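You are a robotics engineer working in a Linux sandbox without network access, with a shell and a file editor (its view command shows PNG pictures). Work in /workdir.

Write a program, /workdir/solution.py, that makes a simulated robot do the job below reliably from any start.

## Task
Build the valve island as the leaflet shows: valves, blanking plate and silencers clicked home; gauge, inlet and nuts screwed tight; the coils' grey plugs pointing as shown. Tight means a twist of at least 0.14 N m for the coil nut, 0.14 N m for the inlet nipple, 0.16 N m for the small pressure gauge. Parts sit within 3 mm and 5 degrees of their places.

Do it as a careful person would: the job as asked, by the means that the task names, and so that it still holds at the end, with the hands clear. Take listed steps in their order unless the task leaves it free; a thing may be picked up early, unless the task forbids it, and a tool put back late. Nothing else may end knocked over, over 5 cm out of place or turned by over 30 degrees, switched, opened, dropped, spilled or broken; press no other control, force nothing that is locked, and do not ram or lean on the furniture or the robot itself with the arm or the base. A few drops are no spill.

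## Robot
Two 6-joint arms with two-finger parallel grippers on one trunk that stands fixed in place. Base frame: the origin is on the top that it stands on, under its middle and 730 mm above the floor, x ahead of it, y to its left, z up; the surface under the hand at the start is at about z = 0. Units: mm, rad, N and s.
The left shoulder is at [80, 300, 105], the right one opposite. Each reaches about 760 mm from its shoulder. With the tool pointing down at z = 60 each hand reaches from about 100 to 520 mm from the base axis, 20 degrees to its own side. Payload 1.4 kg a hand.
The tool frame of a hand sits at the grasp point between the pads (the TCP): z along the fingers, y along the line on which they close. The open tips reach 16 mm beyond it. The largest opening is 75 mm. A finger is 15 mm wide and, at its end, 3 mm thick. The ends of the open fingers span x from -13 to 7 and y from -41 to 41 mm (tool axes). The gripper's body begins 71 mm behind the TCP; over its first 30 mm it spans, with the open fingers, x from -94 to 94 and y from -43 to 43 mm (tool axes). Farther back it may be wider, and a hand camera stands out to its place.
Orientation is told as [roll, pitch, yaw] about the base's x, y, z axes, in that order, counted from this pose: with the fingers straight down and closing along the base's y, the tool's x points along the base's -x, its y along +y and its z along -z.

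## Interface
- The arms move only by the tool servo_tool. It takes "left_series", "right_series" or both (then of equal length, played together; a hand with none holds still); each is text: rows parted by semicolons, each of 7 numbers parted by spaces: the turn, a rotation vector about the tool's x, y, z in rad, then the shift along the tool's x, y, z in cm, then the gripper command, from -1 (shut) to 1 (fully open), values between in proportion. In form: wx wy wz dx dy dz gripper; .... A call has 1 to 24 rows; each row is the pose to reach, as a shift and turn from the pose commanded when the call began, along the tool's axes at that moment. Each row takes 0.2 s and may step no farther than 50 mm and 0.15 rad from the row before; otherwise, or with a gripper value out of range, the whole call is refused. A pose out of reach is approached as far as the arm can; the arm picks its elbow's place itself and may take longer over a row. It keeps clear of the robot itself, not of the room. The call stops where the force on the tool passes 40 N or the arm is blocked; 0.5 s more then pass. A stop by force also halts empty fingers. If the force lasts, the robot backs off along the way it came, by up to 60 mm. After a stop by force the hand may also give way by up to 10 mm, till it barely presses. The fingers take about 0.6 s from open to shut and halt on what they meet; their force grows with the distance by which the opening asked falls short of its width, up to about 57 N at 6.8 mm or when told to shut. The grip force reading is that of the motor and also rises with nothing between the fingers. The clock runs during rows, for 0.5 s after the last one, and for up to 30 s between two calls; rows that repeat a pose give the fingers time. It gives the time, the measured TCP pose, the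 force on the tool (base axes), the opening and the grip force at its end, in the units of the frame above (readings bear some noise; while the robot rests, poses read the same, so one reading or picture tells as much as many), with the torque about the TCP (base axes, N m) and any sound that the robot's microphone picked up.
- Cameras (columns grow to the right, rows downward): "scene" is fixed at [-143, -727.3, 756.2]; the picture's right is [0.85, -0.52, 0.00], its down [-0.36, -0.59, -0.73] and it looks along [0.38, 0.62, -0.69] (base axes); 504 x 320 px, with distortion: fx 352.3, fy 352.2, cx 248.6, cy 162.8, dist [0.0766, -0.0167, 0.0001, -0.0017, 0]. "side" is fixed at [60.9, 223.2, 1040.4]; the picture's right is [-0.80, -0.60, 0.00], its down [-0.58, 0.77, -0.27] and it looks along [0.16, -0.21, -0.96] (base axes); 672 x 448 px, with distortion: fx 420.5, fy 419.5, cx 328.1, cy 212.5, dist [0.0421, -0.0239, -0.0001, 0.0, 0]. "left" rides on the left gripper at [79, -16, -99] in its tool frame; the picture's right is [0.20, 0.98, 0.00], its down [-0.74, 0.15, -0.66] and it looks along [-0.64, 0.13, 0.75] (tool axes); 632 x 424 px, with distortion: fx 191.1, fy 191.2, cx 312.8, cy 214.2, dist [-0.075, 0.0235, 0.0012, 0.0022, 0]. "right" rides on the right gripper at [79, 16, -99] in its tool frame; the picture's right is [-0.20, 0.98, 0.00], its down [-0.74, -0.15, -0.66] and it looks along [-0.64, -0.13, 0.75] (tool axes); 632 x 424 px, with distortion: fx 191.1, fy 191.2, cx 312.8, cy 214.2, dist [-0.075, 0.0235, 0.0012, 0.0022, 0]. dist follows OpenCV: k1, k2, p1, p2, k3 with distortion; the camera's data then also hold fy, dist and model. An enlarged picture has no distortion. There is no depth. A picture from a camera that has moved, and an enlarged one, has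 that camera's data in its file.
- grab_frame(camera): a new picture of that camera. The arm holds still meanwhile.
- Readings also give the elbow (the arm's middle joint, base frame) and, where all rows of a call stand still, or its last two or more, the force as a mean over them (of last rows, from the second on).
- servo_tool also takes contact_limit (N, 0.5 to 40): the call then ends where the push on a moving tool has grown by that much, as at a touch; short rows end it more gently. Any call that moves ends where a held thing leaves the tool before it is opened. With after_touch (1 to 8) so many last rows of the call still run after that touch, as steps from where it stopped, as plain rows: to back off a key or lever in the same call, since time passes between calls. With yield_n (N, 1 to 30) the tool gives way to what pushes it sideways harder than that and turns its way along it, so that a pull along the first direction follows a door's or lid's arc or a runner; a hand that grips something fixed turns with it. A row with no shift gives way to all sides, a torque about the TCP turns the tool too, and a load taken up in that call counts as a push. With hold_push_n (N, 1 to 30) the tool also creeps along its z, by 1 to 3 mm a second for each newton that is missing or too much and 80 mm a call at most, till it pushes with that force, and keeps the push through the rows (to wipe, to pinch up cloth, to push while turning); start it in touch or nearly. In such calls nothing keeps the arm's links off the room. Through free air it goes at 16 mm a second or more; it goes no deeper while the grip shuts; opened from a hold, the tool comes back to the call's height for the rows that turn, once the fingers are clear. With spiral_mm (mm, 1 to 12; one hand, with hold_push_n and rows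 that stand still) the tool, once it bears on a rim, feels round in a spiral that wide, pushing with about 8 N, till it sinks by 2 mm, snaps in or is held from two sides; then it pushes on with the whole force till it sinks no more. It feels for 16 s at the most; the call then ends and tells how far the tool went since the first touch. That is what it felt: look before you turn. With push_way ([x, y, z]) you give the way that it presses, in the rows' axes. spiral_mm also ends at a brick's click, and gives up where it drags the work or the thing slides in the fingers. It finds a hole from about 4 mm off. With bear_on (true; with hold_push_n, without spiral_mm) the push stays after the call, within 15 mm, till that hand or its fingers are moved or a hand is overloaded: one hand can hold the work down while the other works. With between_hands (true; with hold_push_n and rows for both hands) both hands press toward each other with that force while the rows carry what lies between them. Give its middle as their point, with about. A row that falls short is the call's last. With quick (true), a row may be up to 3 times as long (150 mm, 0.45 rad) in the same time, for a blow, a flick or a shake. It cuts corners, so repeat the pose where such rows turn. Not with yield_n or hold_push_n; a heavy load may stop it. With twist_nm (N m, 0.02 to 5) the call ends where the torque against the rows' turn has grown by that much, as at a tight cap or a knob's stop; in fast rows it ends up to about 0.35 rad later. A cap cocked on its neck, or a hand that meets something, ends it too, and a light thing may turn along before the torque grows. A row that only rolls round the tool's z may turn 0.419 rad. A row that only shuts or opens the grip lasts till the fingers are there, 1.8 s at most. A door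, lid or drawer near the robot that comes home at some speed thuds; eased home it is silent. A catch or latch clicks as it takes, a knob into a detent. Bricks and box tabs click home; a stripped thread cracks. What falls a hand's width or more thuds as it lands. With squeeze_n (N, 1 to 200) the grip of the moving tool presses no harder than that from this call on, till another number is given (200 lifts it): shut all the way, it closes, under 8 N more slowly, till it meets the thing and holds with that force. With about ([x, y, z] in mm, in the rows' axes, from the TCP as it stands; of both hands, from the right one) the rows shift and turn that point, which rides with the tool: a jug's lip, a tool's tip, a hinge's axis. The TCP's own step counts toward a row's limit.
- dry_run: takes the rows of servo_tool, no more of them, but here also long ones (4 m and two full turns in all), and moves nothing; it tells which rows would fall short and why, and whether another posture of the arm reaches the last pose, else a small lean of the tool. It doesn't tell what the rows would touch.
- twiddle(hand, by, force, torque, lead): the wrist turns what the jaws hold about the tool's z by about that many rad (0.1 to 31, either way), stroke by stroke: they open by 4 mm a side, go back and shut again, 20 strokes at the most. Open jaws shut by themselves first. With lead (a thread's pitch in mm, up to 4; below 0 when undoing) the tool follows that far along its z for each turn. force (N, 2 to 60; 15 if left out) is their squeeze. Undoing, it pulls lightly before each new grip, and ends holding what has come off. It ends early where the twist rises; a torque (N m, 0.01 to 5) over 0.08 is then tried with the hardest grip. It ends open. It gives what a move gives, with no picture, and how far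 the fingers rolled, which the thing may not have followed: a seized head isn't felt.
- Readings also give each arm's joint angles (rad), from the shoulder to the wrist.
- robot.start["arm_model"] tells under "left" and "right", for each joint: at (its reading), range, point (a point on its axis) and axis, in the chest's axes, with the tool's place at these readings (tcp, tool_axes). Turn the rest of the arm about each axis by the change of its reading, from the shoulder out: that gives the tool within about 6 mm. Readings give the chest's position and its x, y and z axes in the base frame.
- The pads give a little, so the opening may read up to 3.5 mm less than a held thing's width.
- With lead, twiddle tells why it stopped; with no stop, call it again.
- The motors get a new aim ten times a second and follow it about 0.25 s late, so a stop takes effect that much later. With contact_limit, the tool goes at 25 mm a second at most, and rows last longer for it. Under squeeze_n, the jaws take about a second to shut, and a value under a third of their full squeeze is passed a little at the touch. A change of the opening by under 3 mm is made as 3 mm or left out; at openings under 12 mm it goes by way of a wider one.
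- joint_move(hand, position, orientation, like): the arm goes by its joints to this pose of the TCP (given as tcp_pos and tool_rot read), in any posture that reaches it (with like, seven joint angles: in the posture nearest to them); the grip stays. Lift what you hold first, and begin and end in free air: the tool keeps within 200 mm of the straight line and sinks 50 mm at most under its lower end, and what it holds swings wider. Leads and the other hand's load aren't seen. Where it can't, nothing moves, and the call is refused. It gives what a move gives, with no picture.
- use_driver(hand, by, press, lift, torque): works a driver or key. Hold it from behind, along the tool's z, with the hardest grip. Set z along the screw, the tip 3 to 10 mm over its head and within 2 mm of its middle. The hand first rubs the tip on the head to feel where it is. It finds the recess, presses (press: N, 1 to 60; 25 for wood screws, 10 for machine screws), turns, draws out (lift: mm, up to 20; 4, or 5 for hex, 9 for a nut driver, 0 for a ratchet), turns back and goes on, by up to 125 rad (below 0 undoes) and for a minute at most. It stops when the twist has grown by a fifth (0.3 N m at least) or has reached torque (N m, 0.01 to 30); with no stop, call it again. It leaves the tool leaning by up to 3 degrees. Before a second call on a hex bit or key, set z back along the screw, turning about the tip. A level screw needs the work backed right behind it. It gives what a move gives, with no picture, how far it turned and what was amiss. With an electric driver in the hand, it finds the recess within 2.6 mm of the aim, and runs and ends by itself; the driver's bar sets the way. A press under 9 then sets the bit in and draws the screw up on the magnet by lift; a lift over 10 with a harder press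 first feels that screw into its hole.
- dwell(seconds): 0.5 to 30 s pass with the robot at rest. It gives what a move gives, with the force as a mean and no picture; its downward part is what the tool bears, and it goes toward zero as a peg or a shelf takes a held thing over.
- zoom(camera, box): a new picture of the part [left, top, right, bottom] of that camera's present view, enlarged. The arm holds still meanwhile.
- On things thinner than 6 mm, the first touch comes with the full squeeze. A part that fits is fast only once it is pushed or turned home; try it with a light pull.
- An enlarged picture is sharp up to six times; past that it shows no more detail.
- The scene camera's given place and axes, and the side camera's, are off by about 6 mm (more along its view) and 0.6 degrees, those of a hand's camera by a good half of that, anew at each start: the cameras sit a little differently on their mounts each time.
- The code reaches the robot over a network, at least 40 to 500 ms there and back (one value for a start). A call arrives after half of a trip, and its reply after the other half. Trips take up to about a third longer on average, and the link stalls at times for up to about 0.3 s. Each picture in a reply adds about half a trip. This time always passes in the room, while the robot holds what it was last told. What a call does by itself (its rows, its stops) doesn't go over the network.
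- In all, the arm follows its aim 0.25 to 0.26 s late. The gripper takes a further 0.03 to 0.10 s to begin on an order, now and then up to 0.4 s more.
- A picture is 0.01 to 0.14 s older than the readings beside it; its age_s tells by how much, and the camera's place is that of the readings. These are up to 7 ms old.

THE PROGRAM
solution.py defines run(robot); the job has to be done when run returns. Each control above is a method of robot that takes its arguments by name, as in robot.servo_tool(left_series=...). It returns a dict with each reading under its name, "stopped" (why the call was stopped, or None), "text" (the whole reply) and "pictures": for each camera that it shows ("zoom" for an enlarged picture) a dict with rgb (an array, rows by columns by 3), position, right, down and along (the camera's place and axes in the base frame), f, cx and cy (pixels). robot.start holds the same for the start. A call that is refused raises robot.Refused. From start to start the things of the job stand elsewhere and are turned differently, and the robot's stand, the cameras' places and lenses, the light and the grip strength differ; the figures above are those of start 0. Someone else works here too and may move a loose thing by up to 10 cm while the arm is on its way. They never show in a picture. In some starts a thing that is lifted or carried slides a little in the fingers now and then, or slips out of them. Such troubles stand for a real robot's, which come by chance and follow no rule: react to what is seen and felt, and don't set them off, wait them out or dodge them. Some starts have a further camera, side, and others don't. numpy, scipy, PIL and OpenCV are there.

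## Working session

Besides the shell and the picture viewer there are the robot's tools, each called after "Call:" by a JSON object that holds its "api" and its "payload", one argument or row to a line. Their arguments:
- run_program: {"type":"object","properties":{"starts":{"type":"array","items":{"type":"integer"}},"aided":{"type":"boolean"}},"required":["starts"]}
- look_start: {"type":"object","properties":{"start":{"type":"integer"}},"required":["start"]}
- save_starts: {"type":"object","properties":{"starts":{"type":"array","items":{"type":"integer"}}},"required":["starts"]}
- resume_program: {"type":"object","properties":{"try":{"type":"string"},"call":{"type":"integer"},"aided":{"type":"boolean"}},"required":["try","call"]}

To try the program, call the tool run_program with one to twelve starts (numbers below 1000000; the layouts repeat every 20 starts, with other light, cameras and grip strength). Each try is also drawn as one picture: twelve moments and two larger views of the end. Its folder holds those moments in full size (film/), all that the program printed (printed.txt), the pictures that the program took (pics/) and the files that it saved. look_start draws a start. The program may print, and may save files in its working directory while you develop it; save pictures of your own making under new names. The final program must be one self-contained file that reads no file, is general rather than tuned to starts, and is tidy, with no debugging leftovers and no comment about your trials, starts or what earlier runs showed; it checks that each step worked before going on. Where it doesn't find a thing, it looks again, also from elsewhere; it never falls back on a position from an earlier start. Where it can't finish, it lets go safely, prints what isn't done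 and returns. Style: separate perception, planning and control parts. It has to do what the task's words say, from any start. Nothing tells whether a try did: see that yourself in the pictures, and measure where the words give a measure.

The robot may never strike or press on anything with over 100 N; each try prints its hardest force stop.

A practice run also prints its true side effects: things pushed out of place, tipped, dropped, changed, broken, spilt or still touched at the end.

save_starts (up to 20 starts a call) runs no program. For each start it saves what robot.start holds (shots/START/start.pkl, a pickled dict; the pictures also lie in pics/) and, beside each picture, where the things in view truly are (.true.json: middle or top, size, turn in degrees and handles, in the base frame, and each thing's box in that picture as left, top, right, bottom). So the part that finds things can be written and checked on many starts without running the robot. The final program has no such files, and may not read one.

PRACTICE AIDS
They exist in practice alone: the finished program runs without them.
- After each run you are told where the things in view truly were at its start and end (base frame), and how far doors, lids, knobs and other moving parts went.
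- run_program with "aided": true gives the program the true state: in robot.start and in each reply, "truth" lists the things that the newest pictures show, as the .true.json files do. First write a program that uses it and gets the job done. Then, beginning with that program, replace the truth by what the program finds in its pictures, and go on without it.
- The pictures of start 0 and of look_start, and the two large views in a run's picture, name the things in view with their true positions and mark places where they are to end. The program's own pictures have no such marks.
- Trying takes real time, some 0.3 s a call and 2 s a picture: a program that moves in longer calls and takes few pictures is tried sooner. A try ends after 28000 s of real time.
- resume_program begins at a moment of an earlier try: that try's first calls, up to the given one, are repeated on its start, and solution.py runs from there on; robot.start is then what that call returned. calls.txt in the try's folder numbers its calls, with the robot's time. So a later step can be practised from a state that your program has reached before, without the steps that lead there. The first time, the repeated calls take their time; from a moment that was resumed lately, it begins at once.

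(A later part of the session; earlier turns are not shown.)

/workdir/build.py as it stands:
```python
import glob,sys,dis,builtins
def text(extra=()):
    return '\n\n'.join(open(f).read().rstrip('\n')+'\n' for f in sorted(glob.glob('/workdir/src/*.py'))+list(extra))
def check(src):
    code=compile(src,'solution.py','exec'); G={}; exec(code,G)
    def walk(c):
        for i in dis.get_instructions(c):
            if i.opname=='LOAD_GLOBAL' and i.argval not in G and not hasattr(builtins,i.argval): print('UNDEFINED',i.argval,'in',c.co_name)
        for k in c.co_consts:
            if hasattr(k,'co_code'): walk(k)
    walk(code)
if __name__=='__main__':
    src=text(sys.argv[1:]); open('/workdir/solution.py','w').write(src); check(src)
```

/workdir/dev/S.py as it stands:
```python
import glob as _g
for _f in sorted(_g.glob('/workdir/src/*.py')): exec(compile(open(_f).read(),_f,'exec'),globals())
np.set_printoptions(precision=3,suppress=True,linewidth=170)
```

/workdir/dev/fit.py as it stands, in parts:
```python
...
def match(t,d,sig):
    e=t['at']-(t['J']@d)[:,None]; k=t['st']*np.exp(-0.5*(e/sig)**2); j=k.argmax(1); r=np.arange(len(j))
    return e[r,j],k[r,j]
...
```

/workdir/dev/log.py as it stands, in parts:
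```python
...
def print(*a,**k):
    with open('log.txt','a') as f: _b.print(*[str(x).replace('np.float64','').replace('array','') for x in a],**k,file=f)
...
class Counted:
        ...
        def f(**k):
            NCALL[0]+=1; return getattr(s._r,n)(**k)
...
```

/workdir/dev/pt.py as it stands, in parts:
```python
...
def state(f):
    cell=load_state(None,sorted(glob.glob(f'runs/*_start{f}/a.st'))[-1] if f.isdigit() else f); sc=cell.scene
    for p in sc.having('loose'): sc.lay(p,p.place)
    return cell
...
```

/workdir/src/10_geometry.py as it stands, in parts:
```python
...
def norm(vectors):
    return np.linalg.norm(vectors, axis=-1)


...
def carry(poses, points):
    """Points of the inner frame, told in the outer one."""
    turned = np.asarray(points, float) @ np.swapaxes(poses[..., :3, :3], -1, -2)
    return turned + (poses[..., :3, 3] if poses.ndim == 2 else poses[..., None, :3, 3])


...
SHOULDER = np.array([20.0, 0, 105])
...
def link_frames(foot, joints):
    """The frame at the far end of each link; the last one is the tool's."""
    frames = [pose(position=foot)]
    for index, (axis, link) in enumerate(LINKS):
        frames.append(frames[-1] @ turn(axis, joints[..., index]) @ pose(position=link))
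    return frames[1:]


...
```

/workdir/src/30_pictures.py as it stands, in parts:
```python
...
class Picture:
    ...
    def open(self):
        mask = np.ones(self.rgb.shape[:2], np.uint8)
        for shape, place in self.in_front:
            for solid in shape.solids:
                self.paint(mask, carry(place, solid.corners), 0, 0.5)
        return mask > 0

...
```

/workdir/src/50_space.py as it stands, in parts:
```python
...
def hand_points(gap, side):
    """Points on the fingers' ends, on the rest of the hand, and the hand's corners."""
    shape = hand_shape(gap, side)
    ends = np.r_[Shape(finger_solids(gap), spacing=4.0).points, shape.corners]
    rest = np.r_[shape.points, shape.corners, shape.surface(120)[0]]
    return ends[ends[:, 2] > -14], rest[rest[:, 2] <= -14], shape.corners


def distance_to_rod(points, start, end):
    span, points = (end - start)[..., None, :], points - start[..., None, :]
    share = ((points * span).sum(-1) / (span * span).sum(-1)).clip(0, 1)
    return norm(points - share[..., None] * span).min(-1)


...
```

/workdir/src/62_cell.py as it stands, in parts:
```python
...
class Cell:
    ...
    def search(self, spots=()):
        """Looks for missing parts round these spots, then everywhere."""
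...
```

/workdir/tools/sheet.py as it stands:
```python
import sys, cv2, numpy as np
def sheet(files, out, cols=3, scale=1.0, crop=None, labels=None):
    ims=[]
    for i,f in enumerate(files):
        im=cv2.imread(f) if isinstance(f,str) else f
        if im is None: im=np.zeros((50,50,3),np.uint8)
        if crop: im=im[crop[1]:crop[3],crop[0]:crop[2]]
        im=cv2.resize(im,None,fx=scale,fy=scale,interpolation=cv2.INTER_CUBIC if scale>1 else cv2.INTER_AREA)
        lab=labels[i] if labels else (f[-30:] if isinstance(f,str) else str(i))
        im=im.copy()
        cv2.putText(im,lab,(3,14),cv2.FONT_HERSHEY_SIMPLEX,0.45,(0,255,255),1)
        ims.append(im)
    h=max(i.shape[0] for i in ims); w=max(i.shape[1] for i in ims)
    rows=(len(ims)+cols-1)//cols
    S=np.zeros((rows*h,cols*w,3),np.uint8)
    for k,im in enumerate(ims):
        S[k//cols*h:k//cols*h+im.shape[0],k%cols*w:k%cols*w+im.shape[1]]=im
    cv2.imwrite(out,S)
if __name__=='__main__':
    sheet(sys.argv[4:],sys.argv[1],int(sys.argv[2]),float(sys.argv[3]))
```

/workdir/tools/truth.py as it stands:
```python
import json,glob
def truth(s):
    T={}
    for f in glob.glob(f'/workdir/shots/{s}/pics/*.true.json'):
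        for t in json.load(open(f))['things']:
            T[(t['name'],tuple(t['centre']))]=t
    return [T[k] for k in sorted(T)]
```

Call:
{"api": "resume_program", "payload": {
  "try": "runs/025_start38",
  "call": 460
}}

```text
start 38: the program ran to its end; ended at 1038 s after 20 calls; force stops 0; side effects: none; picture: runs/027_start38/film.png
truly, at the start (base frame, mm): valve manifold middle [291.0, -67.0, 20.0], turned 177.0 degrees; solenoid coil middle [470.0, 360.0, 16.0], turned 34.0 degrees; solenoid coil middle [405.0, 363.0, 15.0], turned 106.0 degrees; solenoid coil middle [386.0, 160.0, 23.0], turned 100.0 degrees; blue valve middle [293.0, 167.0, 22.0], turned 132.0 degrees; coil nut middle [268.0, -306.0, 15.0], turned -59.0 degrees; red valve middle [281.0, 314.0, 22.0], turned 10.0 degrees; coil nut middle [269.0, -370.0, 15.0], turned 13.0 degrees; green valve middle [332.0, 69.0, 17.0], turned -90.0 degrees; coil nut middle [363.0, -301.0, 15.0], turned 43.0 degrees; blanking plate middle [307.0, -527.0, 16.0], turned 32.0 degrees; silencer middle [382.0, -456.0, 17.0], turned 94.0 degrees; silencer middle [540.0, -317.0, 8.0], turned -48.0 degrees; inlet nipple middle [325.0, -447.0, 19.0], turned 173.0 degrees; small pressure gauge middle [529.0, -396.0, 20.0], turned -87.0 degrees; valve board middle [365.0, 215.0, 10.0], turned -90.0 degrees
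truly, at the end (base frame, mm): valve manifold middle [225.0, 19.0, 20.0], turned 151.0 degrees; solenoid coil middle [470.0, 360.0, 16.0], turned 34.0 degrees; solenoid coil middle [405.0, 363.0, 15.0], turned 106.0 degrees; solenoid coil middle [386.0, 160.0, 23.0], turned 100.0 degrees; blue valve middle [293.0, 167.0, 22.0], turned 132.0 degrees; coil nut middle [268.0, -306.0, 15.0], turned -59.0 degrees; red valve middle [281.0, 314.0, 22.0], turned 10.0 degrees; coil nut middle [269.0, -370.0, 15.0], turned 13.0 degrees; green valve middle [332.0, 69.0, 17.0], turned -90.0 degrees; coil nut middle [363.0, -301.0, 15.0], turned 43.0 degrees; blanking plate middle [307.0, -527.0, 16.0], turned 32.0 degrees; silencer middle [138.0, 44.0, 45.0], turned -18.0 degrees; silencer middle [159.0, 81.0, 45.0], turned 98.0 degrees; inlet nipple middle [117.0, 80.0, 45.0], turned -61.0 degrees; small pressure gauge middle [332.0, -41.0, 42.0], turned -131.0 degrees; black plug middle [255.0, 379.0, 7.0], turned 90.0 degrees
```

```bash
cd /workdir && cat runs/027_start38/log.txt | cut -c1-420
```

```text
[460 t1] silencer l SEAT c3 w15 [45. 45.] [ 215. -154.   11.]
    refit 0.88 0.63 d1.3 gap13.4 (2.2 -6.5 21.3) (0.5 -0.1 3.3) p8 (0.3 -0.3 3.3) <475 heard: snap> p15 seated 0.80 0.00 z2.7 yaw-0.1
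Not done: enough. Still to be fitted: blue valve, red valve, blanking plate, green valve, coil, coil, coil, coil nut, coil nut, coil nut.
END 480 t 20 cpu 4 mb 325
```

```bash
cd /workdir && python build.py dev/log.py dev/x.py && free -m && cat > dev/sum.py <<'EOF'
"""short digest of the logs of a run: only what is unusual"""
import sys,glob,re
for d in sorted(glob.glob('/workdir/runs/%s_start*'%sys.argv[1])):
    L=open(d+'/log.txt').read().split('\n'); print('==',d.split('/')[-1], sum(' stage ' in l for l in L),'stagings'); head=''
    for l in L:
        if re.match(r'\[\d+ t',l): head=re.sub(r' t\d+\]',']',l); continue
        n=len(re.findall(r'\(-?\d',l)); kind=head.split('] ')[1] if head else ''
        if l.startswith('    '):
            l=re.sub(r'(\d\.\d:-?\d+ ?){3,}',lambda m:'%dx%s '%(len(m[0].split()),m[0].split()[-1]),l)
            odd=re.search(r'FEEL|ISLAND|stop|thud|crack|HELD 0\.[0-4]|gap.*gap|seated.*seated',l) or n>6 or '-a' in sys.argv
            if odd: print(head[:70]); print(l[:int(sys.argv[2]) if sys.argv[2:] and sys.argv[2].isdigit() else 330])
        elif l.strip(): print(('' if l.startswith(('END','The','slid','   f','Not')) else head[:70]+' >> ')+l[:170])
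EOF
```

```text
               total        used        free      shared  buff/cache   available
Mem:            3984         366        3493          13         356        3617
Swap:              0           0           0
```

Call:
{"api": "run_program", "payload": {
  "starts": [60,61,62,63,64,65]
}}

```text
start 60: the program ran to its end; ended at 1383 s after 653 calls; force stops 0; side effects: none; picture: runs/028_start60/film.png
truly, at the start (base frame, mm): valve manifold middle [238.0, -82.0, 20.0], turned -2.0 degrees; solenoid coil middle [421.0, 224.0, 23.0], turned -171.0 degrees; solenoid coil middle [364.0, 167.0, 23.0], turned 113.0 degrees; solenoid coil middle [463.0, 109.0, 17.0], turned -57.0 degrees; blue valve middle [285.0, 160.0, 22.0], turned -107.0 degrees; coil nut middle [292.0, -348.0, 15.0], turned 32.0 degrees; red valve middle [228.0, 312.0, 22.0], turned 82.0 degrees; coil nut middle [229.0, -306.0, 15.0], turned 176.0 degrees; green valve middle [270.0, 215.0, 43.0], turned -90.0 degrees; coil nut middle [337.0, -353.0, 15.0], turned 33.0 degrees; blanking plate middle [271.0, -516.0, 17.0], turned -153.0 degrees; silencer middle [395.0, -470.0, 17.0], turned 155.0 degrees; silencer middle [303.0, -441.0, 17.0], turned 134.0 degrees; inlet nipple middle [411.0, -292.0, 12.0], turned 42.0 degrees; small pressure gauge middle [430.0, -415.0, 27.0], turned 97.0 degrees; valve board middle [315.0, 215.0, 10.0], turned -90.0 degrees
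truly, at the end (base frame, mm): valve manifold middle [236.0, -65.0, 20.0], turned 5.0 degrees; solenoid coil middle [202.0, -46.0, 76.0], turned 5.0 degrees; solenoid coil middle [160.0, -49.0, 76.0], turned 5.0 degrees; solenoid coil middle [463.0, 109.0, 17.0], turned -57.0 degrees; blue valve middle [162.0, -71.0, 66.0], turned 5.0 degrees; coil nut middle [292.0, -348.0, 15.0], turned 32.0 degrees; red valve middle [204.0, -68.0, 66.0], turned 5.0 degrees; coil nut middle [229.0, -306.0, 15.0], turned 176.0 degrees; green valve middle [288.0, -61.0, 66.0], turned 5.0 degrees; coil nut middle [337.0, -353.0, 15.0], turned 33.0 degrees; blanking plate middle [245.0, -64.0, 40.0], turned -175.0 degrees; silencer middle [326.0, -79.0, 45.0], turned -84.0 degrees; silencer middle [322.0, -37.0, 45.0], turned 173.0 degrees; inlet nipple middle [360.0, -55.0, 45.0], turned 155.0 degrees; small pressure gauge middle [115.0, -76.0, 42.0], turned 88.0 degrees; black plug middle [206.0, 379.0, 7.0], turned 90.0 degrees

start 61: the program ran to its end; ended at 2035 s after 942 calls; force stops 0; side effects: none; picture: runs/028_start61/film.png
truly, at the start (base frame, mm): valve manifold middle [344.0, -73.0, 20.0], turned 175.0 degrees; solenoid coil middle [397.0, 311.0, 23.0], turned -124.0 degrees; solenoid coil middle [441.0, 134.0, 23.0], turned 107.0 degrees; solenoid coil middle [503.0, 363.0, 12.0], turned 4.0 degrees; blue valve middle [343.0, 119.0, 22.0], turned -113.0 degrees; coil nut middle [292.0, -363.0, 15.0], turned 150.0 degrees; red valve middle [256.0, 329.0, 22.0], turned -177.0 degrees; coil nut middle [248.0, -387.0, 15.0], turned -170.0 degrees; green valve middle [320.0, 215.0, 43.0], turned -90.0 degrees; coil nut middle [492.0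, -461.0, 15.0], turned -103.0 degrees; blanking plate middle [388.0, -282.0, 17.0], turned 42.0 degrees; silencer middle [455.0, -437.0, 17.0], turned -121.0 degrees; silencer middle [480.0, -299.0, 17.0], turned -85.0 degrees; inlet nipple middle [408.0, -520.0, 19.0], turned -150.0 degrees; small pressure gauge middle [478.0, -383.0, 27.0], turned 43.0 degrees; valve board middle [365.0, 215.0, 10.0], turned -90.0 degrees
truly, at the end (base frame, mm): valve manifold middle [219.0, 25.0, 20.0], turned 150.0 degrees; solenoid coil middle [273.0, -31.0, 76.0], turned 150.0 degrees; solenoid coil middle [236.0, -10.0, 76.0], turned 148.0 degrees; solenoid coil middle [163.0, 31.0, 76.0], turned 148.0 degrees; blue valve middle [284.0, -12.0, 66.0], turned 150.0 degrees; coil nut middle [241.0, -4.0, 96.0], turned -57.0 degrees; red valve middle [247.0, 9.0, 66.0], turned 150.0 degrees; coil nut middle [277.0, -25.0, 96.0], turned -63.0 degrees; green valve middle [175.0, 50.0, 66.0], turned 150.0 degrees; coil nut middle [168.0, 38.0, 96.0], turned 138.0 degrees; blanking plate middle [211.0, 29.0, 40.0], turned 150.0 degrees; silencer middle [153.0, 87.0, 45.0], turned 139.0 degrees; silencer middle [132.0, 50.0, 45.0], turned 95.0 degrees; inlet nipple middle [111.0, 87.0, 45.0], turned 1.0 degrees; small pressure gauge middle [325.0, -36.0, 42.0], turned 88.0 degrees; black plug middle [256.0, 379.0, 7.0], turned 90.0 degrees

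start 62: the program ran to its end; ended at 2465 s after 1145 calls; force stops 0; side effects: none; picture: runs/028_start62/film.png
truly, at the start (base frame, mm): valve manifold middle [242.0, -84.0, 20.0], turned -13.0 degrees; solenoid coil middle [355.0, 152.0, 23.0], turned 124.0 degrees; solenoid coil middle [418.0, 183.0, 23.0], turned -7.0 degrees; solenoid coil middle [453.0, 286.0, 23.0], turned -77.0 degrees; blue valve middle [276.0, 187.0, 43.0], turned -93.0 degrees; coil nut middle [261.0, -279.0, 15.0], turned -179.0 degrees; red valve middle [202.0, 362.0, 22.0], turned 108.0 degrees; coil nut middle [237.0, -242.0, 15.0], turned 162.0 degrees; green valve middle [298.0, 250.0, 22.0], turned -11.0 degrees; coil nut middle [318.0, -306.0, 15.0], turned 37.0 degrees; blanking plate middle [249.0, -471.0, 17.0], turned 85.0 degrees; silencer middle [400.0, -384.0, 17.0], turned -90.0 degrees; silencer middle [341.0, -411.0, 17.0], turned -115.0 degrees; inlet nipple middle [381.0, -476.0, 19.0], turned -155.0 degrees; small pressure gauge middle [317.0, -353.0, 27.0], turned 88.0 degrees; valve board middle [325.0, 254.0, 10.0], turned -93.0 degrees
truly, at the end (base frame, mm): valve manifold middle [235.0, -62.0, 20.0], turned 3.0 degrees; solenoid coil middle [160.0, -45.0, 76.0], turned 2.0 degrees; solenoid coil middle [201.0, -42.0, 76.0], turned 2.0 degrees; solenoid coil middle [285.0, -38.0, 76.0], turned 2.0 degrees; blue valve middle [161.0, -66.0, 66.0], turned 3.0 degrees; coil nut middle [160.0, -52.0, 96.0], turned 5.0 degrees; red valve middle [202.0, -64.0, 66.0], turned 2.0 degrees; coil nut middle [201.0, -50.0, 96.0], turned -164.0 degrees; green valve middle [286.0, -60.0, 66.0], turned 3.0 degrees; coil nut middle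 [285.0, -46.0, 96.0], turned 93.0 degrees; blanking plate middle [244.0, -62.0, 40.0], turned -177.0 degrees; silencer middle [324.0, -79.0, 45.0], turned -72.0 degrees; silencer middle [322.0, -37.0, 45.0], turned 179.0 degrees; inlet nipple middle [359.0, -56.0, 45.0], turned -85.0 degrees; small pressure gauge middle [113.0, -69.0, 42.0], turned -103.0 degrees; fittings board middle [316.0, -351.0, 13.0], turned -93.0 degrees

start 63: the program ran to its end; ended at 2366 s after 1202 calls; force stops 0; side effects: none; picture: runs/028_start63/film.png
truly, at the start (base frame, mm): valve manifold middle [311.0, -5.0, 20.0], turned -102.0 degrees; solenoid coil middle [491.0, 401.0, 23.0], turned -43.0 degrees; solenoid coil middle [423.0, 392.0, 23.0], turned -49.0 degrees; solenoid coil middle [361.0, 437.0, 23.0], turned -118.0 degrees; blue valve middle [326.0, 199.0, 22.0], turned -97.0 degrees; coil nut middle [344.0, -224.0, 15.0], turned -78.0 degrees; red valve middle [281.0, 389.0, 22.0], turned -117.0 degrees; coil nut middle [288.0, -248.0, 15.0], turned 123.0 degrees; green valve middle [318.0, 260.0, 22.0], turned 112.0 degrees; coil nut middle [376.0, -410.0, 15.0], turned -75.0 degrees; blanking plate middle [365.0, -315.0, 17.0], turned 63.0 degrees; silencer middle [451.0, -237.0, 17.0], turned 80.0 degrees; silencer middle [390.0, -216.0, 17.0], turned 89.0 degrees; inlet nipple middle [466.0, -285.0, 19.0], turned 127.0 degrees; small pressure gauge middle [467.0, -390.0, 27.0], turned -11.0 degrees; valve board middle [365.0, 315.0, 10.0], turned -89.0 degrees
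truly, at the end (base frame, mm): valve manifold middle [218.0, -21.0, 20.0], turned -39.0 degrees; solenoid coil middle [272.0, -36.0, 76.0], turned -40.0 degrees; solenoid coil middle [175.0, 43.0, 76.0], turned -44.0 degrees; solenoid coil middle [207.0, 16.0, 76.0], turned -43.0 degrees; blue valve middle [160.0, 26.0, 66.0], turned -40.0 degrees; coil nut middle [202.0, 10.0, 96.0], turned 108.0 degrees; red valve middle [193.0, 0.0, 66.0], turned -40.0 degrees; coil nut middle [169.0, 37.0, 96.0], turned 124.0 degrees; green valve middle [258.0, -53.0, 66.0], turned -39.0 degrees; coil nut middle [267.0, -43.0, 96.0], turned -38.0 degrees; blanking plate middle [225.0, -27.0, 40.0], turned 141.0 degrees; silencer middle [273.0, -93.0, 45.0], turned 152.0 degrees; silencer middle [300.0, -61.0, 45.0], turned 31.0 degrees; inlet nipple middle [315.0, -100.0, 45.0], turned -10.0 degrees; small pressure gauge middle [124.0, 56.0, 42.0], turned -153.0 degrees; valve board middle [365.0, 315.0, 10.0], turned -89.0 degrees

start 64: the program ran to its end; ended at 2227 s after 964 calls; force stops 0; side effects: none; picture: runs/028_start64/film.png
truly, at the start (base frame, mm): valve manifold middle [261.0, 55.0, 20.0], turned 152.0 degrees; solenoid coil middle [287.0, 433.0, 23.0], turned 14.0 degrees; solenoid coil middle [391.0, 376.0, 23.0], turned 80.0 degrees; solenoid coil middle [387.0, 269.0, 23.0], turned 37.0 degrees; blue valve middle [220.0, 245.0, 43.0], turned -90.0 degrees; coil nut middle [189.0, -173.0, 11.0], turned 18.0 degrees; red valve middle [173.0, 410.0, 22.0], turned 139.0 degrees; coil nut middle [239.0, -240.0, 15.0], turned -15.0 degrees; green valve middle [220.0, 315.0, 43.0], turned -90.0 degrees; coil nut middle [256.0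, -199.0, 15.0], turned -37.0 degrees; blanking plate middle [201.0, -406.0, 17.0], turned -4.0 degrees; silencer middle [296.0, -382.0, 17.0], turned -175.0 degrees; silencer middle [279.0, -334.0, 17.0], turned 152.0 degrees; inlet nipple middle [410.0, -368.0, 12.0], turned 141.0 degrees; small pressure gauge middle [285.0, -438.0, 18.0], turned 166.0 degrees; fittings board middle [265.0, -305.0, 13.0], turned -90.0 degrees
truly, at the end (base frame, mm): valve manifold middle [220.0, 24.0, 20.0], turned 154.0 degrees; solenoid coil middle [277.0, -29.0, 76.0], turned 152.0 degrees; solenoid coil middle [240.0, -10.0, 76.0], turned 151.0 degrees; solenoid coil middle [171.0, 27.0, 76.0], turned -157.0 degrees; blue valve middle [287.0, -9.0, 66.0], turned 154.0 degrees; coil nut middle [168.0, 34.0, 96.0], turned 58.0 degrees; red valve middle [250.0, 10.0, 66.0], turned 153.0 degrees; coil nut middle [244.0, -3.0, 96.0], turned 68.0 degrees; green valve middle [175.0, 47.0, 66.0], turned 154.0 degrees; blanking plate middle [212.0, 28.0, 40.0], turned 154.0 degrees; silencer middle [151.0, 82.0, 45.0], turned 1.0 degrees; silencer middle [132.0, 44.0, 45.0], turned 39.0 degrees; inlet nipple middle [109.0, 79.0, 45.0], turned -175.0 degrees; small pressure gauge middle [330.0, -30.0, 42.0], turned 41.0 degrees; valve board middle [265.0, 315.0, 10.0], turned -90.0 degrees; fittings board middle [265.0, -305.0, 13.0], turned -90.0 degrees

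start 65: the program ran to its end; ended at 2021 s after 972 calls; force stops 0; side effects: none; picture: runs/028_start65/film.png
truly, at the start (base frame, mm): valve manifold middle [246.0, -3.0, 20.0], turned -141.0 degrees; solenoid coil middle [392.0, 214.0, 23.0], turned 46.0 degrees; solenoid coil middle [378.0, 303.0, 23.0], turned 131.0 degrees; solenoid coil middle [310.0, 270.0, 23.0], turned -89.0 degrees; blue valve middle [242.0, 218.0, 22.0], turned -79.0 degrees; coil nut middle [232.0, -222.0, 15.0], turned -90.0 degrees; red valve middle [206.0, 392.0, 22.0], turned -173.0 degrees; coil nut middle [161.0, -210.0, 15.0], turned -18.0 degrees; green valve middle [234.0, 304.0, 43.0], turned -88.0 degrees; coil nut middle [215.0, -366.0, 15.0], turned -99.0 degrees; blanking plate middle [229.0, -439.0, 15.0], turned 24.0 degrees; silencer middle [369.0, -349.0, 17.0], turned -135.0 degrees; silencer middle [388.0, -390.0, 17.0], turned -1.0 degrees; inlet nipple middle [427.0, -238.0, 10.0], turned -151.0 degrees; small pressure gauge middle [314.0, -122.0, 18.0], turned -112.0 degrees; valve board middle [279.0, 305.0, 10.0], turned -88.0 degrees
truly, at the end (base frame, mm): valve manifold middle [231.0, 19.0, 20.0], turned 161.0 degrees; solenoid coil middle [176.0, 15.0, 76.0], turned 159.0 degrees; solenoid coil middle [255.0, -12.0, 76.0], turned 159.0 degrees; solenoid coil middle [295.0, -25.0, 76.0], turned 160.0 degrees; blue valve middle [303.0, -5.0, 66.0], turned 161.0 degrees; coil nut middle [298.0, -18.0, 96.0], turned -51.0 degrees; red valve middle [262.0, 9.0, 66.0], turned 161.0 degrees; coil nut middle [179.0, 22.0, 96.0], turned 112.0 degrees; green valve middle [183.0, 36.0, 66.0], turned 161.0 degrees; coil nut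 middle [258.0, -4.0, 96.0], turned -46.0 degrees; blanking plate middle [223.0, 22.0, 40.0], turned 162.0 degrees; silencer middle [141.0, 27.0, 45.0], turned -61.0 degrees; silencer middle [155.0, 67.0, 45.0], turned -20.0 degrees; inlet nipple middle [114.0, 59.0, 45.0], turned -108.0 degrees; small pressure gauge middle [347.0, -19.0, 42.0], turned 67.0 degrees; fittings board middle [265.0, -305.0, 13.0], turned -90.0 degrees
```

```bash
cd /workdir && python dev/sum.py 028
```

```text
== 028_start60 9 stagings
   found 14 err [ 0.23 -0.46 -0.52] [1.33 1.42 0.38]
slid r [239. -82.] -2 -> [230. -65.] 7 got [238. -64.] 5
[363] silencer r SEAT c5 w15 [45. 45.] [ 297. -447.   16.]
    refit 0.81 0.87 d1.9 gap13.3 (-0.3 -0.8 27.2) (2.7 -1.6 15.2) (-0.9 0.3 4.4) p8 (-0.8 0.4 4.3) <383 heard: snap> p15 seated 0.83 -0.40 z2.7 yaw1.9 seated 0.79 -0.21 z1.8 yaw1.9
[404] silencer r SEAT c4 w15 [45. 45.] [ 180. -570.    7.]
    refit 0.87 0.87 d1.5 gap13.5 (0.8 -0.8 26.8) (-0.2 -0.3 3.9) p8 (-0.2 -0.3 3.8) <419 heard: snap> p15 seated 0.86 -0.35 z3.0 yaw1.4 seated 0.73 -0.05 z0.5 yaw1.2
[594] coil r stage [350. 175.   8.] c9 w23 [31. 52.] [462. 107.  18.] >> coil: the coil lies otherwise than thought
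[598] coil l stage [215. 106.  20.] c26 w27 [64. 38.] [467. 114.  22.] >> coil: the coil is not where it was
[598] coil l stage [215. 106.  20.] c26 w27 [64. 38.] [467. 114.  22.] >>   searched [613] [[467. 114.  22.]] missing []
[613] coil r stage [350. 175.   8.] c9 w23 [33. 52.] [461. 108.  18.] >> coil: the coil lies otherwise than thought
[613] coil r stage [350. 175.   8.] c9 w23 [33. 52.] [461. 108.  18.] >>   searched [628] [[463. 111.  20.]] missing []
[613] coil r stage [350. 175.   8.] c9 w23 [33. 52.] [461. 108.  18.] >>   searched [638] [[460. 106.  20.]] missing []
[613] coil r stage [350. 175.   8.] c9 w23 [33. 52.] [461. 108.  18.] >>   searched [648] [[461. 106.  19.]] missing []
[648] coil l stage [232. 130.  20.] c32 w43 [46. 30.] [462. 108.  19.] >> coil: the coil lies otherwise than thought
Not done: the coil can't be fitted. Still to be fitted: coil, coil nut, coil nut, coil nut.
END 653 t 880 cpu 237 mb 534
== 028_start61 8 stagings
   found 14 err [-1.3  -4.38 -0.48] [1.64 3.53 0.45]
slid r [344. -77.] 176 -> [215.  25.] 148 got [218.  22.] 151
[252] inlet nipple l SEAT c3 w11 [0. 0.] [160. -90.  17.] >> inlet nipple: the inlet nipple lies otherwise than thought
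[378] silencer l SEAT c4 w15 [45. 45.] [ 250. -110.    7.] >> silencer: the silencer lies otherwise than thought
[417] silencer l SEAT c4 w15 [45. 45.] [ 200. -130.    7.] >> silencer: the silencer is not where it was
[417] silencer l SEAT c4 w15 [45. 45.] [ 200. -130.    7.] >>   searched [433] [[ 200. -130.    7.]] missing []
The valve island is built.
END 942 t 1296 cpu 147 mb 538
== 028_start62 5 stagings
   found 14 err [-0.17 -0.3   0.06] [2.17 1.77 7.24]
slid r [243. -85.] -13 -> [230. -65.] 6 got [237. -60.] 4
[428] silencer r SEAT c5 w15 [45. 45.] [ 337. -419.   16.]
    refit 0.85 0.73 d4.1 gap13.3 (-2.5 -2.7 23.8) (3.2 -2.6 14.3) (-0.5 0.3 3.6) p8 (-0.6 0.2 4.0) <449 heard: snap> p15 seated 0.89 -0.25 z2.5 yaw0.3 seated 0.81 -0.09 z1.6 yaw1.3
[542] red valve r SEAT c2 w58 [0. 0.] [150.  60.  17.] >> red valve: the red valve lies otherwise than thought
[546] red valve l SEAT c2 w58 [0. 0.] [153.  64.  23.] >> red valve: the red valve lies otherwise than thought
[550] red valve r SEAT c2 w58 [0. 0.] [151.  58.  17.] >> red valve: the red valve lies otherwise than thought
[614] green valve r SEAT c3 w58 [15. 15.] [220.  60.  17.] >> green valve: the green valve lies otherwise than thought
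The valve island is built.
END 1145 t 1492 cpu 127 mb 458
== 028_start63 9 stagings
   found 14 err [ 0.54 -0.23 -0.5 ] [1.71 2.13 0.48]
slid l [312.  -6.] -102 -> [230. -20.] -38 got [232. -29.] -45
slid r [232. -29.] -45 -> [230. -20.] -36 got [239. -20.] -40
slid l [239. -20.] -40 -> [215. -20.] -40 got [219. -25.] -39
[468] silencer l SEAT c4 w15 [45. 45.] [ 392. -208.   16.] >> silencer: the silencer lies otherwise than thought
[528] blue valve r stage [320. 100.  -0.] c7 w58 [53. 38.] [326. 216.  >> blue valve: the blue valve lies otherwise than thought
[533] blue valve r stage [370. 110.  -0.] c7 w58 [53. 30.] [326. 219.  >> blue valve: the blue valve lies otherwise than thought
[536] blue valve l stage [330.  50.  -0.] c9 w58 [45. 38.] [328. 220.  >> blue valve: the blue valve lies otherwise than thought
The valve island is built.
END 1202 t 1561 cpu 173 mb 537
== 028_start64 10 stagings
   found 14 err [-0.86  0.4  -0.44] [1.21 1.94 0.46]
slid l [262.  54.] 152 -> [215.  25.] 152 got [220.  21.] 153
[350] silencer l SEAT c4 w15 [45. 45.] [ 270. -120.    7.] >> silencer: the silencer lies otherwise than thought
[389] silencer l SEAT c5 w15 [38. 52.] [ 150. -130.    7.] >> silencer: the silencer lies otherwise than thought
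[439] red valve l stage [ 240. -110.   -0.] c8 w58 [37. 52.] [186. 404 >>   GO FAILED the left arm was stopped: out of reach left [ 1.61 -0.16  2.46  1.16  0.5  -0.82] [ 1.61 -0.11  2.47  1.16  0.51 -0.82] by hover
[439] red valve l stage [ 240. -110.   -0.] c8 w58 [37. 52.] [186. 404 >> red valve: the left arm was stopped: out of reach
[443] red valve l stage [ 240. -110.   -0.] c9 w58 [37. 52.] [186. 404 >>   GO FAILED the left arm was stopped: out of reach left [ 1.6  -0.16  2.46  1.16  0.5  -0.83] [ 1.58 -0.13  2.48  1.15  0.52 -0.85] by hover
[443] red valve l stage [ 240. -110.   -0.] c9 w58 [37. 52.] [186. 404 >> red valve: the left arm was stopped: out of reach
[446] red valve l stage [ 240. -110.   -0.] c9 w58 [37. 52.] [186. 404 >>   GO FAILED the left arm was stopped: out of reach left [ 1.6  -0.16  2.46  1.16  0.5  -0.83] [ 1.58 -0.13  2.48  1.15  0.52 -0.85] by hover
[446] red valve l stage [ 240. -110.   -0.] c9 w58 [37. 52.] [186. 404 >> red valve: the left arm was stopped: out of reach
[465] red valve r SEAT c3 w58 [0. 0.] [ 190. -100.   17.] >> red valve: the red valve lies otherwise than thought
[470] red valve r SEAT c3 w58 [8. 8.] [188. -94.  17.] >> red valve: the red valve is not where it was
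[470] red valve r SEAT c3 w58 [8. 8.] [188. -94.  17.] >>   searched [495] [[250.  10.  88.]] missing []
[495] red valve l stage [ 240. -110.   -0.] c11 w9 [48. 30.] [261.  71 >> red valve: the red valve is not where it was
[495] red valve l stage [ 240. -110.   -0.] c11 w9 [48. 30.] [261.  71 >>   searched [509] [[261.  71.  33.]] missing []
The valve island is built.
END 964 t 1431 cpu 173 mb 518
== 028_start65 7 stagings
   found 14 err [-0.26 -1.22 -0.44] [1.95 2.74 0.62]
slid r [246.  -4.] -141 -> [230.  25.] 155 got [232.  19.] 162
[267] inlet nipple l SEAT c3 w11 [0. 0.] [330. 120.  17.] >> inlet nipple: the inlet nipple lies otherwise than thought
[426] silencer l SEAT c4 w15 [45. 45.] [ 210. -100.    7.] >> silencer: the silencer is not where it was
[426] silencer l SEAT c4 w15 [45. 45.] [ 210. -100.    7.] >>   searched [443] [[ 210. -100.    7.]] missing []
The valve island is built.
END 972 t 1332 cpu 143 mb 523
```

```bash
cd /workdir && for s in 64 63; do grep -A1 "\] coil.*SEAT" runs/028_start$s/log.txt | grep -v '^--' | sed -E 's/([0-9]\.[0-9]:-?[0-9]+ ){4,}([0-9]\.[0-9]:-?[0-9]+ )/... \2/' | cut -c1-300; done; ls runs/028_start64/s | tail -40 | tr '\n' ' '
```

```text
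[593 t776] coil l SEAT c3 w23 [15. 15.] [288. 431.  23.]
    refit 0.83 0.90 d3.2 gap23.4 (-1.9 4.1 51.2) (0.1 -0.9 24.7) (0.4 -0.7 6.3) (0.1 -0.9 1.3) seated 0.81 0.49 z0.6 yaw-0.1
[614 t798] coil l SEAT c4 w43 [7. 8.] [394. 378.  23.]
    refit 0.72 0.96 d3.2 gap43.5 (-2.9 -0.5 54.5) (1.5 0.0 24.6) (-0.0 -0.2 4.0) HELD 0.73 d0.8 a6 (1.5 0.2 1.0) seated 0.84 0.81 z0.3 yaw-0.3
[649 t837] coil l SEAT c3 w23 [0. 0.] [260. 140.  14.]
    refit 0.82 0.69 d2.9 gap23.3 HELD 0.68 d4.0 a4 (0.9 3.0 48.0) (1.6 -2.4 27.9) (-0.5 -1.9 17.1) (0.1 -1.9 2.9) seated 0.76 0.75 z0.9 yaw0.1
[669 t859] coil nut r SEAT c4 w20 [0. 0.] [ 255. -200.   18.]
    refit 0.83 0.98 d3.8 gap19.2 (-0.5 1.4 24.7) (-1.2 -0.2 5.2) ... 2.6:15 | 24 16 14 20 28 34 seated 0.82 0.73 z0.3 yaw-1.3
[779 t1069] coil nut r SEAT c4 w20 [0. 0.] [ 236. -239.   15.]
    refit 0.82 0.98 d3.6 gap19.7 (-0.9 -0.2 26.9) (-0.8 -0.1 4.6) ... 2.6:18 | 25 28 31 23 16 12 21 32 28 21 4 19 28 38 seated 0.81 0.84 z0.4 yaw-0.1
[875 t1256] coil nut l SEAT c5 w20 [41.  0.] [ 188. -176.   13.]
    refit 0.87 0.74 d3.7 gap19.8 (-3.4 -4.0 20.7) (0.3 0.8 4.8) ... 2.6:15 | 13 25 28 28 20 16 12 16 31 28 19 26 22 22 36 seated 0.86 0.85 z0.3 yaw4.4
[674 t797] coil l SEAT c3 w43 [15. 15.] [421. 391.  23.]
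    refit 0.72 0.79 d2.2 gap43.4 (1.1 -1.5 47.8) (-0.6 -0.2 28.1) (0.4 0.2 10.3) HELD 0.71 d1.6 a6 (-1.8 -0.2 0.8) seated 0.78 0.80 z0.3 yaw0.4
[694 t816] coil l SEAT c3 w23 [0. 0.] [358. 440.  23.]
    refit 0.75 0.78 d3.5 gap23.2 (3.2 2.1 48.8) (-0.3 -0.2 28.7) (0.5 0.2 10.5) (0.7 -0.3 1.2) seated 0.75 0.65 z0.4 yaw-1.2
[714 t836] coil l SEAT c3 w43 [15. 15.] [489. 401.  23.]
    refit 0.68 0.89 d1.4 gap43.4 (0.7 -4.4 49.5) (-0.0 -0.3 26.3) (1.0 -0.3 10.8) (-1.0 -0.2 -0.1) seated 0.79 0.79 z-0.0 yaw-0.2
[734 t858] coil nut r SEAT c4 w20 [0. 0.] [ 289. -249.   15.]
    refit 0.81 1.00 d1.8 gap19.3 (0.6 -3.7 25.2) (0.6 -0.6 4.3) ... 2.6:17 | 11 18 23 27 27 18 12 13 21 24 18 28 32 38 seated 0.82 0.82 z0.4 yaw-1.7
[820 t1027] coil nut r SEAT c4 w20 [0. 0.] [ 345. -225.   15.]
    refit 0.79 0.99 d1.6 gap19.6 (-2.4 -0.1 24.5) (1.4 0.2 5.5) ... 2.6:2 | 23 26 31 18 7 15 24 22 18 10 19 19 35 seated 0.80 0.67 z0.1 yaw-4.2
[1115 t1421] coil nut r SEAT c4 w20 [0. 0.] [ 376. -412.   15.]
    refit 0.77 0.99 d1.6 gap19.6 (2.2 -0.3 25.5) (1.9 -0.1 5.7) ... 2.5:17 | 16 22 25 21 17 11 12 20 21 17 12 32 20 24 35 seated 0.78 0.76 z0.2 yaw0.7
0593_sight.jpg 0596_refit.jpg 0603_sight.jpg 0606_sight.jpg 0608_sight.jpg 0610_sight.jpg 0614_seated.jpg 0614_sight.jpg 0617_refit.jpg 0623_sight.jpg 0626_sight.jpg 0628_sight.jpg 0630_held.jpg 0630_sight.jpg 0634_seated.jpg 0634_sight.jpg 0637_refit.jpg 0652_refit.jpg 0658_held.jpg 0658_sight.jpg 0661_sight.jpg 0663_sight.jpg 0665_sight.jpg 0669_seated.jpg 0669_sight.jpg 0673_refit.jpg 0680_sight.jpg 0683_sight.jpg 0779_seated.jpg 0779_sight.jpg 0782_refit.jpg 0789_sight.jpg 0792_sight.jpg 0875_seated.jpg 0875_sight.jpg 0879_refit.jpg 0886_sight.jpg 0889_sight.jpg 0963_seated.jpg 0963_sight.jpg 
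```

```bash
cd /workdir/runs/028_start64/s; python ../../../tools/sheet.py /tmp/a.png 3 0.7 0669_seated.jpg 0779_sight.jpg 0875_sight.jpg 0886_sight.jpg 0889_sight.jpg 0963_sight.jpg
```

```text
(no output)
```

View /tmp/a.png

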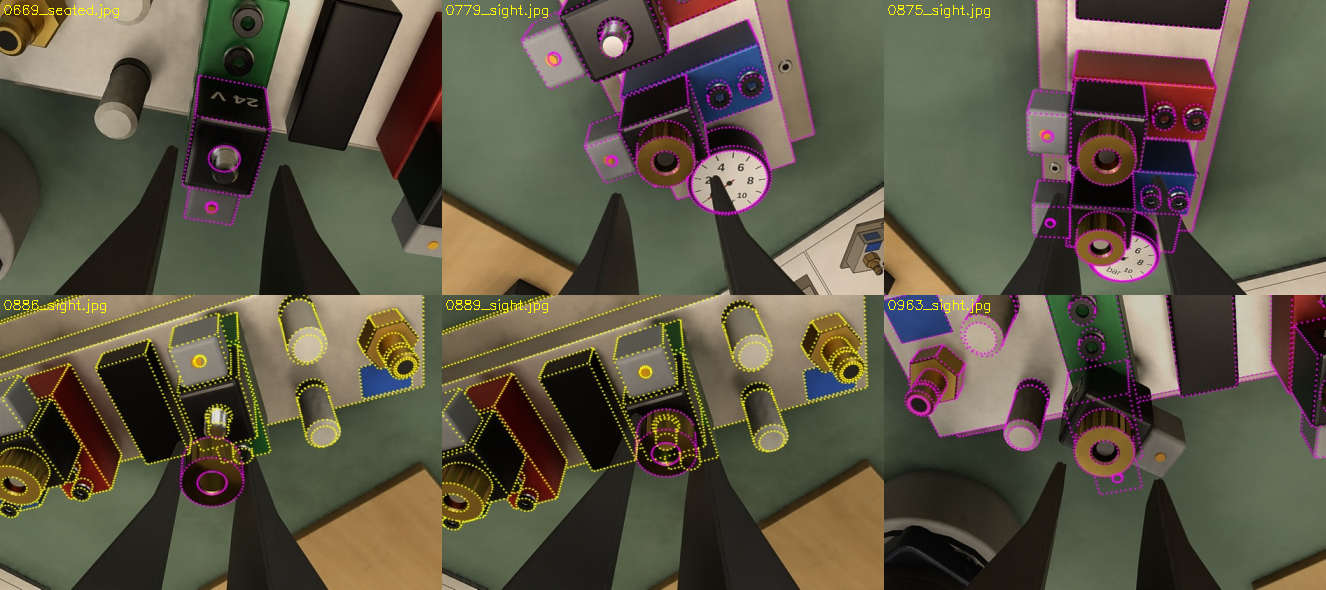

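```bash
cd /workdir; sed -n '/^\[594/,$p' runs/028_start60/log.txt | cut -c1-200 | grep -v searched; sed -n '/^\[439/,/^\[530/p' runs/028_start64/log.txt | grep -v "GO F" | cut -c1-330 | head -24; grep -B4 -A3 "not where" runs/028_start6[15]/log.txt | cut -c18-170; cd runs/028_start60/s; python ../../../tools/sheet.py /tmp/a.png 4 0.55 $(ls *refit* | tail -4)
```

```text
[594 t681] coil r stage [350. 175.   8.] c9 w23 [31. 52.] [462. 107.  18.]
coil: the coil lies otherwise than thought
    refit 0.77 0.92 d83.3
[598 t693] coil l stage [215. 106.  20.] c26 w27 [64. 38.] [467. 114.  22.]
coil: the coil is not where it was
    refit 0.48 0.72 d78.9
[613 t712] coil r stage [350. 175.   8.] c9 w23 [33. 52.] [461. 108.  18.]
coil: the coil lies otherwise than thought
    refit 0.96 0.93 d72.0
[648 t874] coil l stage [232. 130.  20.] c32 w43 [46. 30.] [462. 108.  19.]
coil: the coil lies otherwise than thought
    refit 0.76 0.49 d67.1
Not done: the coil can't be fitted. Still to be fitted: coil, coil nut, coil nut, coil nut.
END 653 t 880 cpu 237 mb 534
[439 t564] red valve l stage [ 240. -110.   -0.] c8 w58 [37. 52.] [186. 404.  21.]
red valve: the left arm was stopped: out of reach
[443 t577] red valve l stage [ 240. -110.   -0.] c9 w58 [37. 52.] [186. 404.  21.]
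red valve: the left arm was stopped: out of reach
[446 t589] red valve l stage [ 240. -110.   -0.] c9 w58 [37. 52.] [186. 404.  21.]
red valve: the left arm was stopped: out of reach
[449 t603] red valve l stage [ 190. -100.   -0.] c9 w9 [30. 60.] [186. 404.  21.]
    refit 0.84 0.94 d3.8 gap8.0
[465 t620] red valve r SEAT c3 w58 [0. 0.] [ 190. -100.   17.]
red valve: the red valve lies otherwise than thought
    refit 0.82 0.93 d7.3
[470 t626] red valve r SEAT c3 w58 [8. 8.] [188. -94.  17.]
red valve: the red valve is not where it was
    refit 0.82 0.93 d1.2 gap57.8
  searched [495] [[250.  10.  88.]] missing []
[495 t658] red valve l stage [ 240. -110.   -0.] c11 w9 [48. 30.] [261.  71.  33.]
red valve: the red valve is not where it was
    refit 0.54 0.65 d142.2
  searched [509] [[261.  71.  33.]] missing []
[509 t682] red valve l stage [ 300. -120.   -0.] c15 w9 [49. 53.] [247.  77.  28.]
    refit 0.73 0.87 d2.2 gap7.8 HELD 0.64 d5.7 a2
[525 t699] red valve r SEAT c3 w58 [8. 8.] [ 300. -120.   17.]
    refit 0.82 0.96 d5.5 gap57.8 (-1.9 4.4 21.5) (-0.5 0.0 5.6) p8 (-0.4 0.1 5.3) p15 HELD 0.63 d0.8 a5 (1.7 -0.0 3.9) <545 heard: snap> p21 seated 0.86 0.71 z0.4 yaw-0.1
[549 t725] blanking plate r SEAT c3 w57 [0. 0.] [ 199. -406.   17.]
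log.txt-    refit 0.85 0.66 d0.7 gap13.3 (-0.4 2.3 20.7) (-0.1 -0.6 3.2) p8 (-0.2 -0.3 3.2) <397 heard: snap> p15 seated 0.79 -0.03 z2.3 yaw-2.1
log.txt-[401 t490] silencer r stage [ 229. -147.    8.] c10 w15 [0. 0.] [ 449. -451.   16.]
log.txt-    refit 0.88 0.89 d2.8 gap14.8
log.txt-[417 t503] silencer l SEAT c4 w15 [45. 45.] [ 200. -130.    7.]
log.txt:silencer: the silencer is not where it was
log.txt-    refit 0.09 -1.00 d7.5
log.txt-  searched [433] [[ 200. -130.    7.]] missing []
log.txt-[433 t516] silencer r SEAT c6 w15 [45. 45.] [ 260. -211.    7.]

log.txt-    refit 0.85 0.82 d1.8 gap13.3 (-6.0 3.7 23.7) (-0.7 0.0 3.9) p8 (-0.5 -0.1 2.7) p15 (-0.5 -0.0 2.6) <406 heard: snap> p21 seated 0.75 -0.01 z1
log.txt-[410 t492] silencer r stage [ 239. -117.    8.] c10 w15 [0. 0.] [ 398. -393.   16.]
log.txt-    refit 0.93 0.95 d1.6 gap13.3
log.txt-[426 t505] silencer l SEAT c4 w15 [45. 45.] [ 210. -100.    7.]
log.txt:silencer: the silencer is not where it was
log.txt-    refit 0.31 -0.23 d13.4
log.txt-  searched [443] [[ 210. -100.    7.]] missing []
log.txt-[443 t518] silencer l SEAT c4 w15 [45. 45.] [ 258. -128.    7.]
```

View /tmp/a.png

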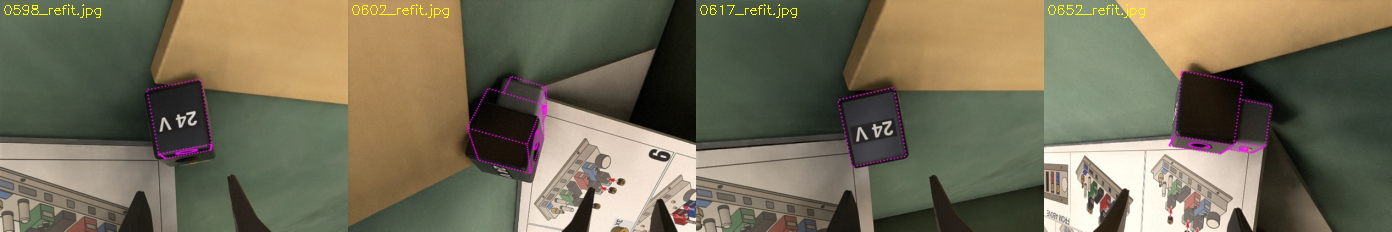

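```bash
cd /workdir; grep -n "^def \|^class " dev/D.py; grep -n "out of reach" -m2 runs/028_start64/log.txt | cut -c1-100; grep -n "^4[34][0-9] " runs/028_start64/calls.txt | cut -c1-260 | sed -n 10,14p; cat > /tmp/t.py <<'EOF'
import sys; sys.path[:0]=['dev']
from pt import *
cell=state('runs/028_start64/m443.st'); arm=cell.arms[0]
for q in ([1.61,-0.16,2.46,1.16,0.5,-0.82],[1.61,-0.11,2.47,1.16,0.51,-0.82]):
    q=np.array(q); fr=link_frames(arm.foot,q); H=carry(fr[-1],hand_points(68,1)[2]); sh,el=fr[0][:3,3],fr[1][:3,3]
    print(distance_to_rod(H,sh,el),distance_to_rod(H,arm.foot,arm.foot+SHOULDER*Z),fr[-1][:3,3],[f[:3,3] for f in fr[:4]], H[norm(H-sh).argmin()],norm(H-sh).min(), H[norm(H[:,:2]-arm.foot[:2]).argmin()])
EOF
python /tmp/t.py
```

```text
8:def read_pose(r,h): return pose(Rotation.from_euler('xyz',r[h+'_tool_rot']).as_matrix(),r[h+'_tcp_pos'])@TOOL_DOWN
9:def cam_of(p):
11:def load_old(pat):
27:def draw(P,things,k=1,im=None,cols=((255,0,255),(0,255,255),(255,255,0),(0,0,255))):
34:def around(P,point,im,half,k=1,out=300):
37:def bundle(make,par,views,widths=(.5,.3,.2,.15,.15),fixed=(),prior=None,verbose=True,free=True):
62:def load(pat):
26:  GO FAILED the left arm was stopped: out of reach left [ 1.61 -0.16  2.46  1.16  0.5  -0.82] [ 1
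27:red valve: the left arm was stopped: out of reach
439:439 974.3 s zoom
440:440 985.6 s servo_tool
441:441 991.2 s servo_tool
442:442 992.8 s servo_tool
443:443 993.8 s joint_move
73.37001648506183 89.80296848014838 [172.79 416.14  56.3 ] [array([ 68.39, 323.88,  98.97]), array([ 70.04, 281.85, 359.59]), array([ 61.31, 504.35, 241.1 ]), array([ 62.22, 481.21, 170.82])] [111.69 382.66 106.25] 73.37001648506183 [111.69 382.66 106.25]
72.06830778048105 88.26330783562207 [174.28 411.25  51.83] [array([ 68.39, 323.88,  98.97]), array([ 69.52, 294.92, 361.37]), array([ 61.09, 509.92, 229.74]), array([ 62.16, 482.6 , 160.97])] [112.7  380.57 102.97] 72.06830778048105 [112.7  380.57 102.97]
```

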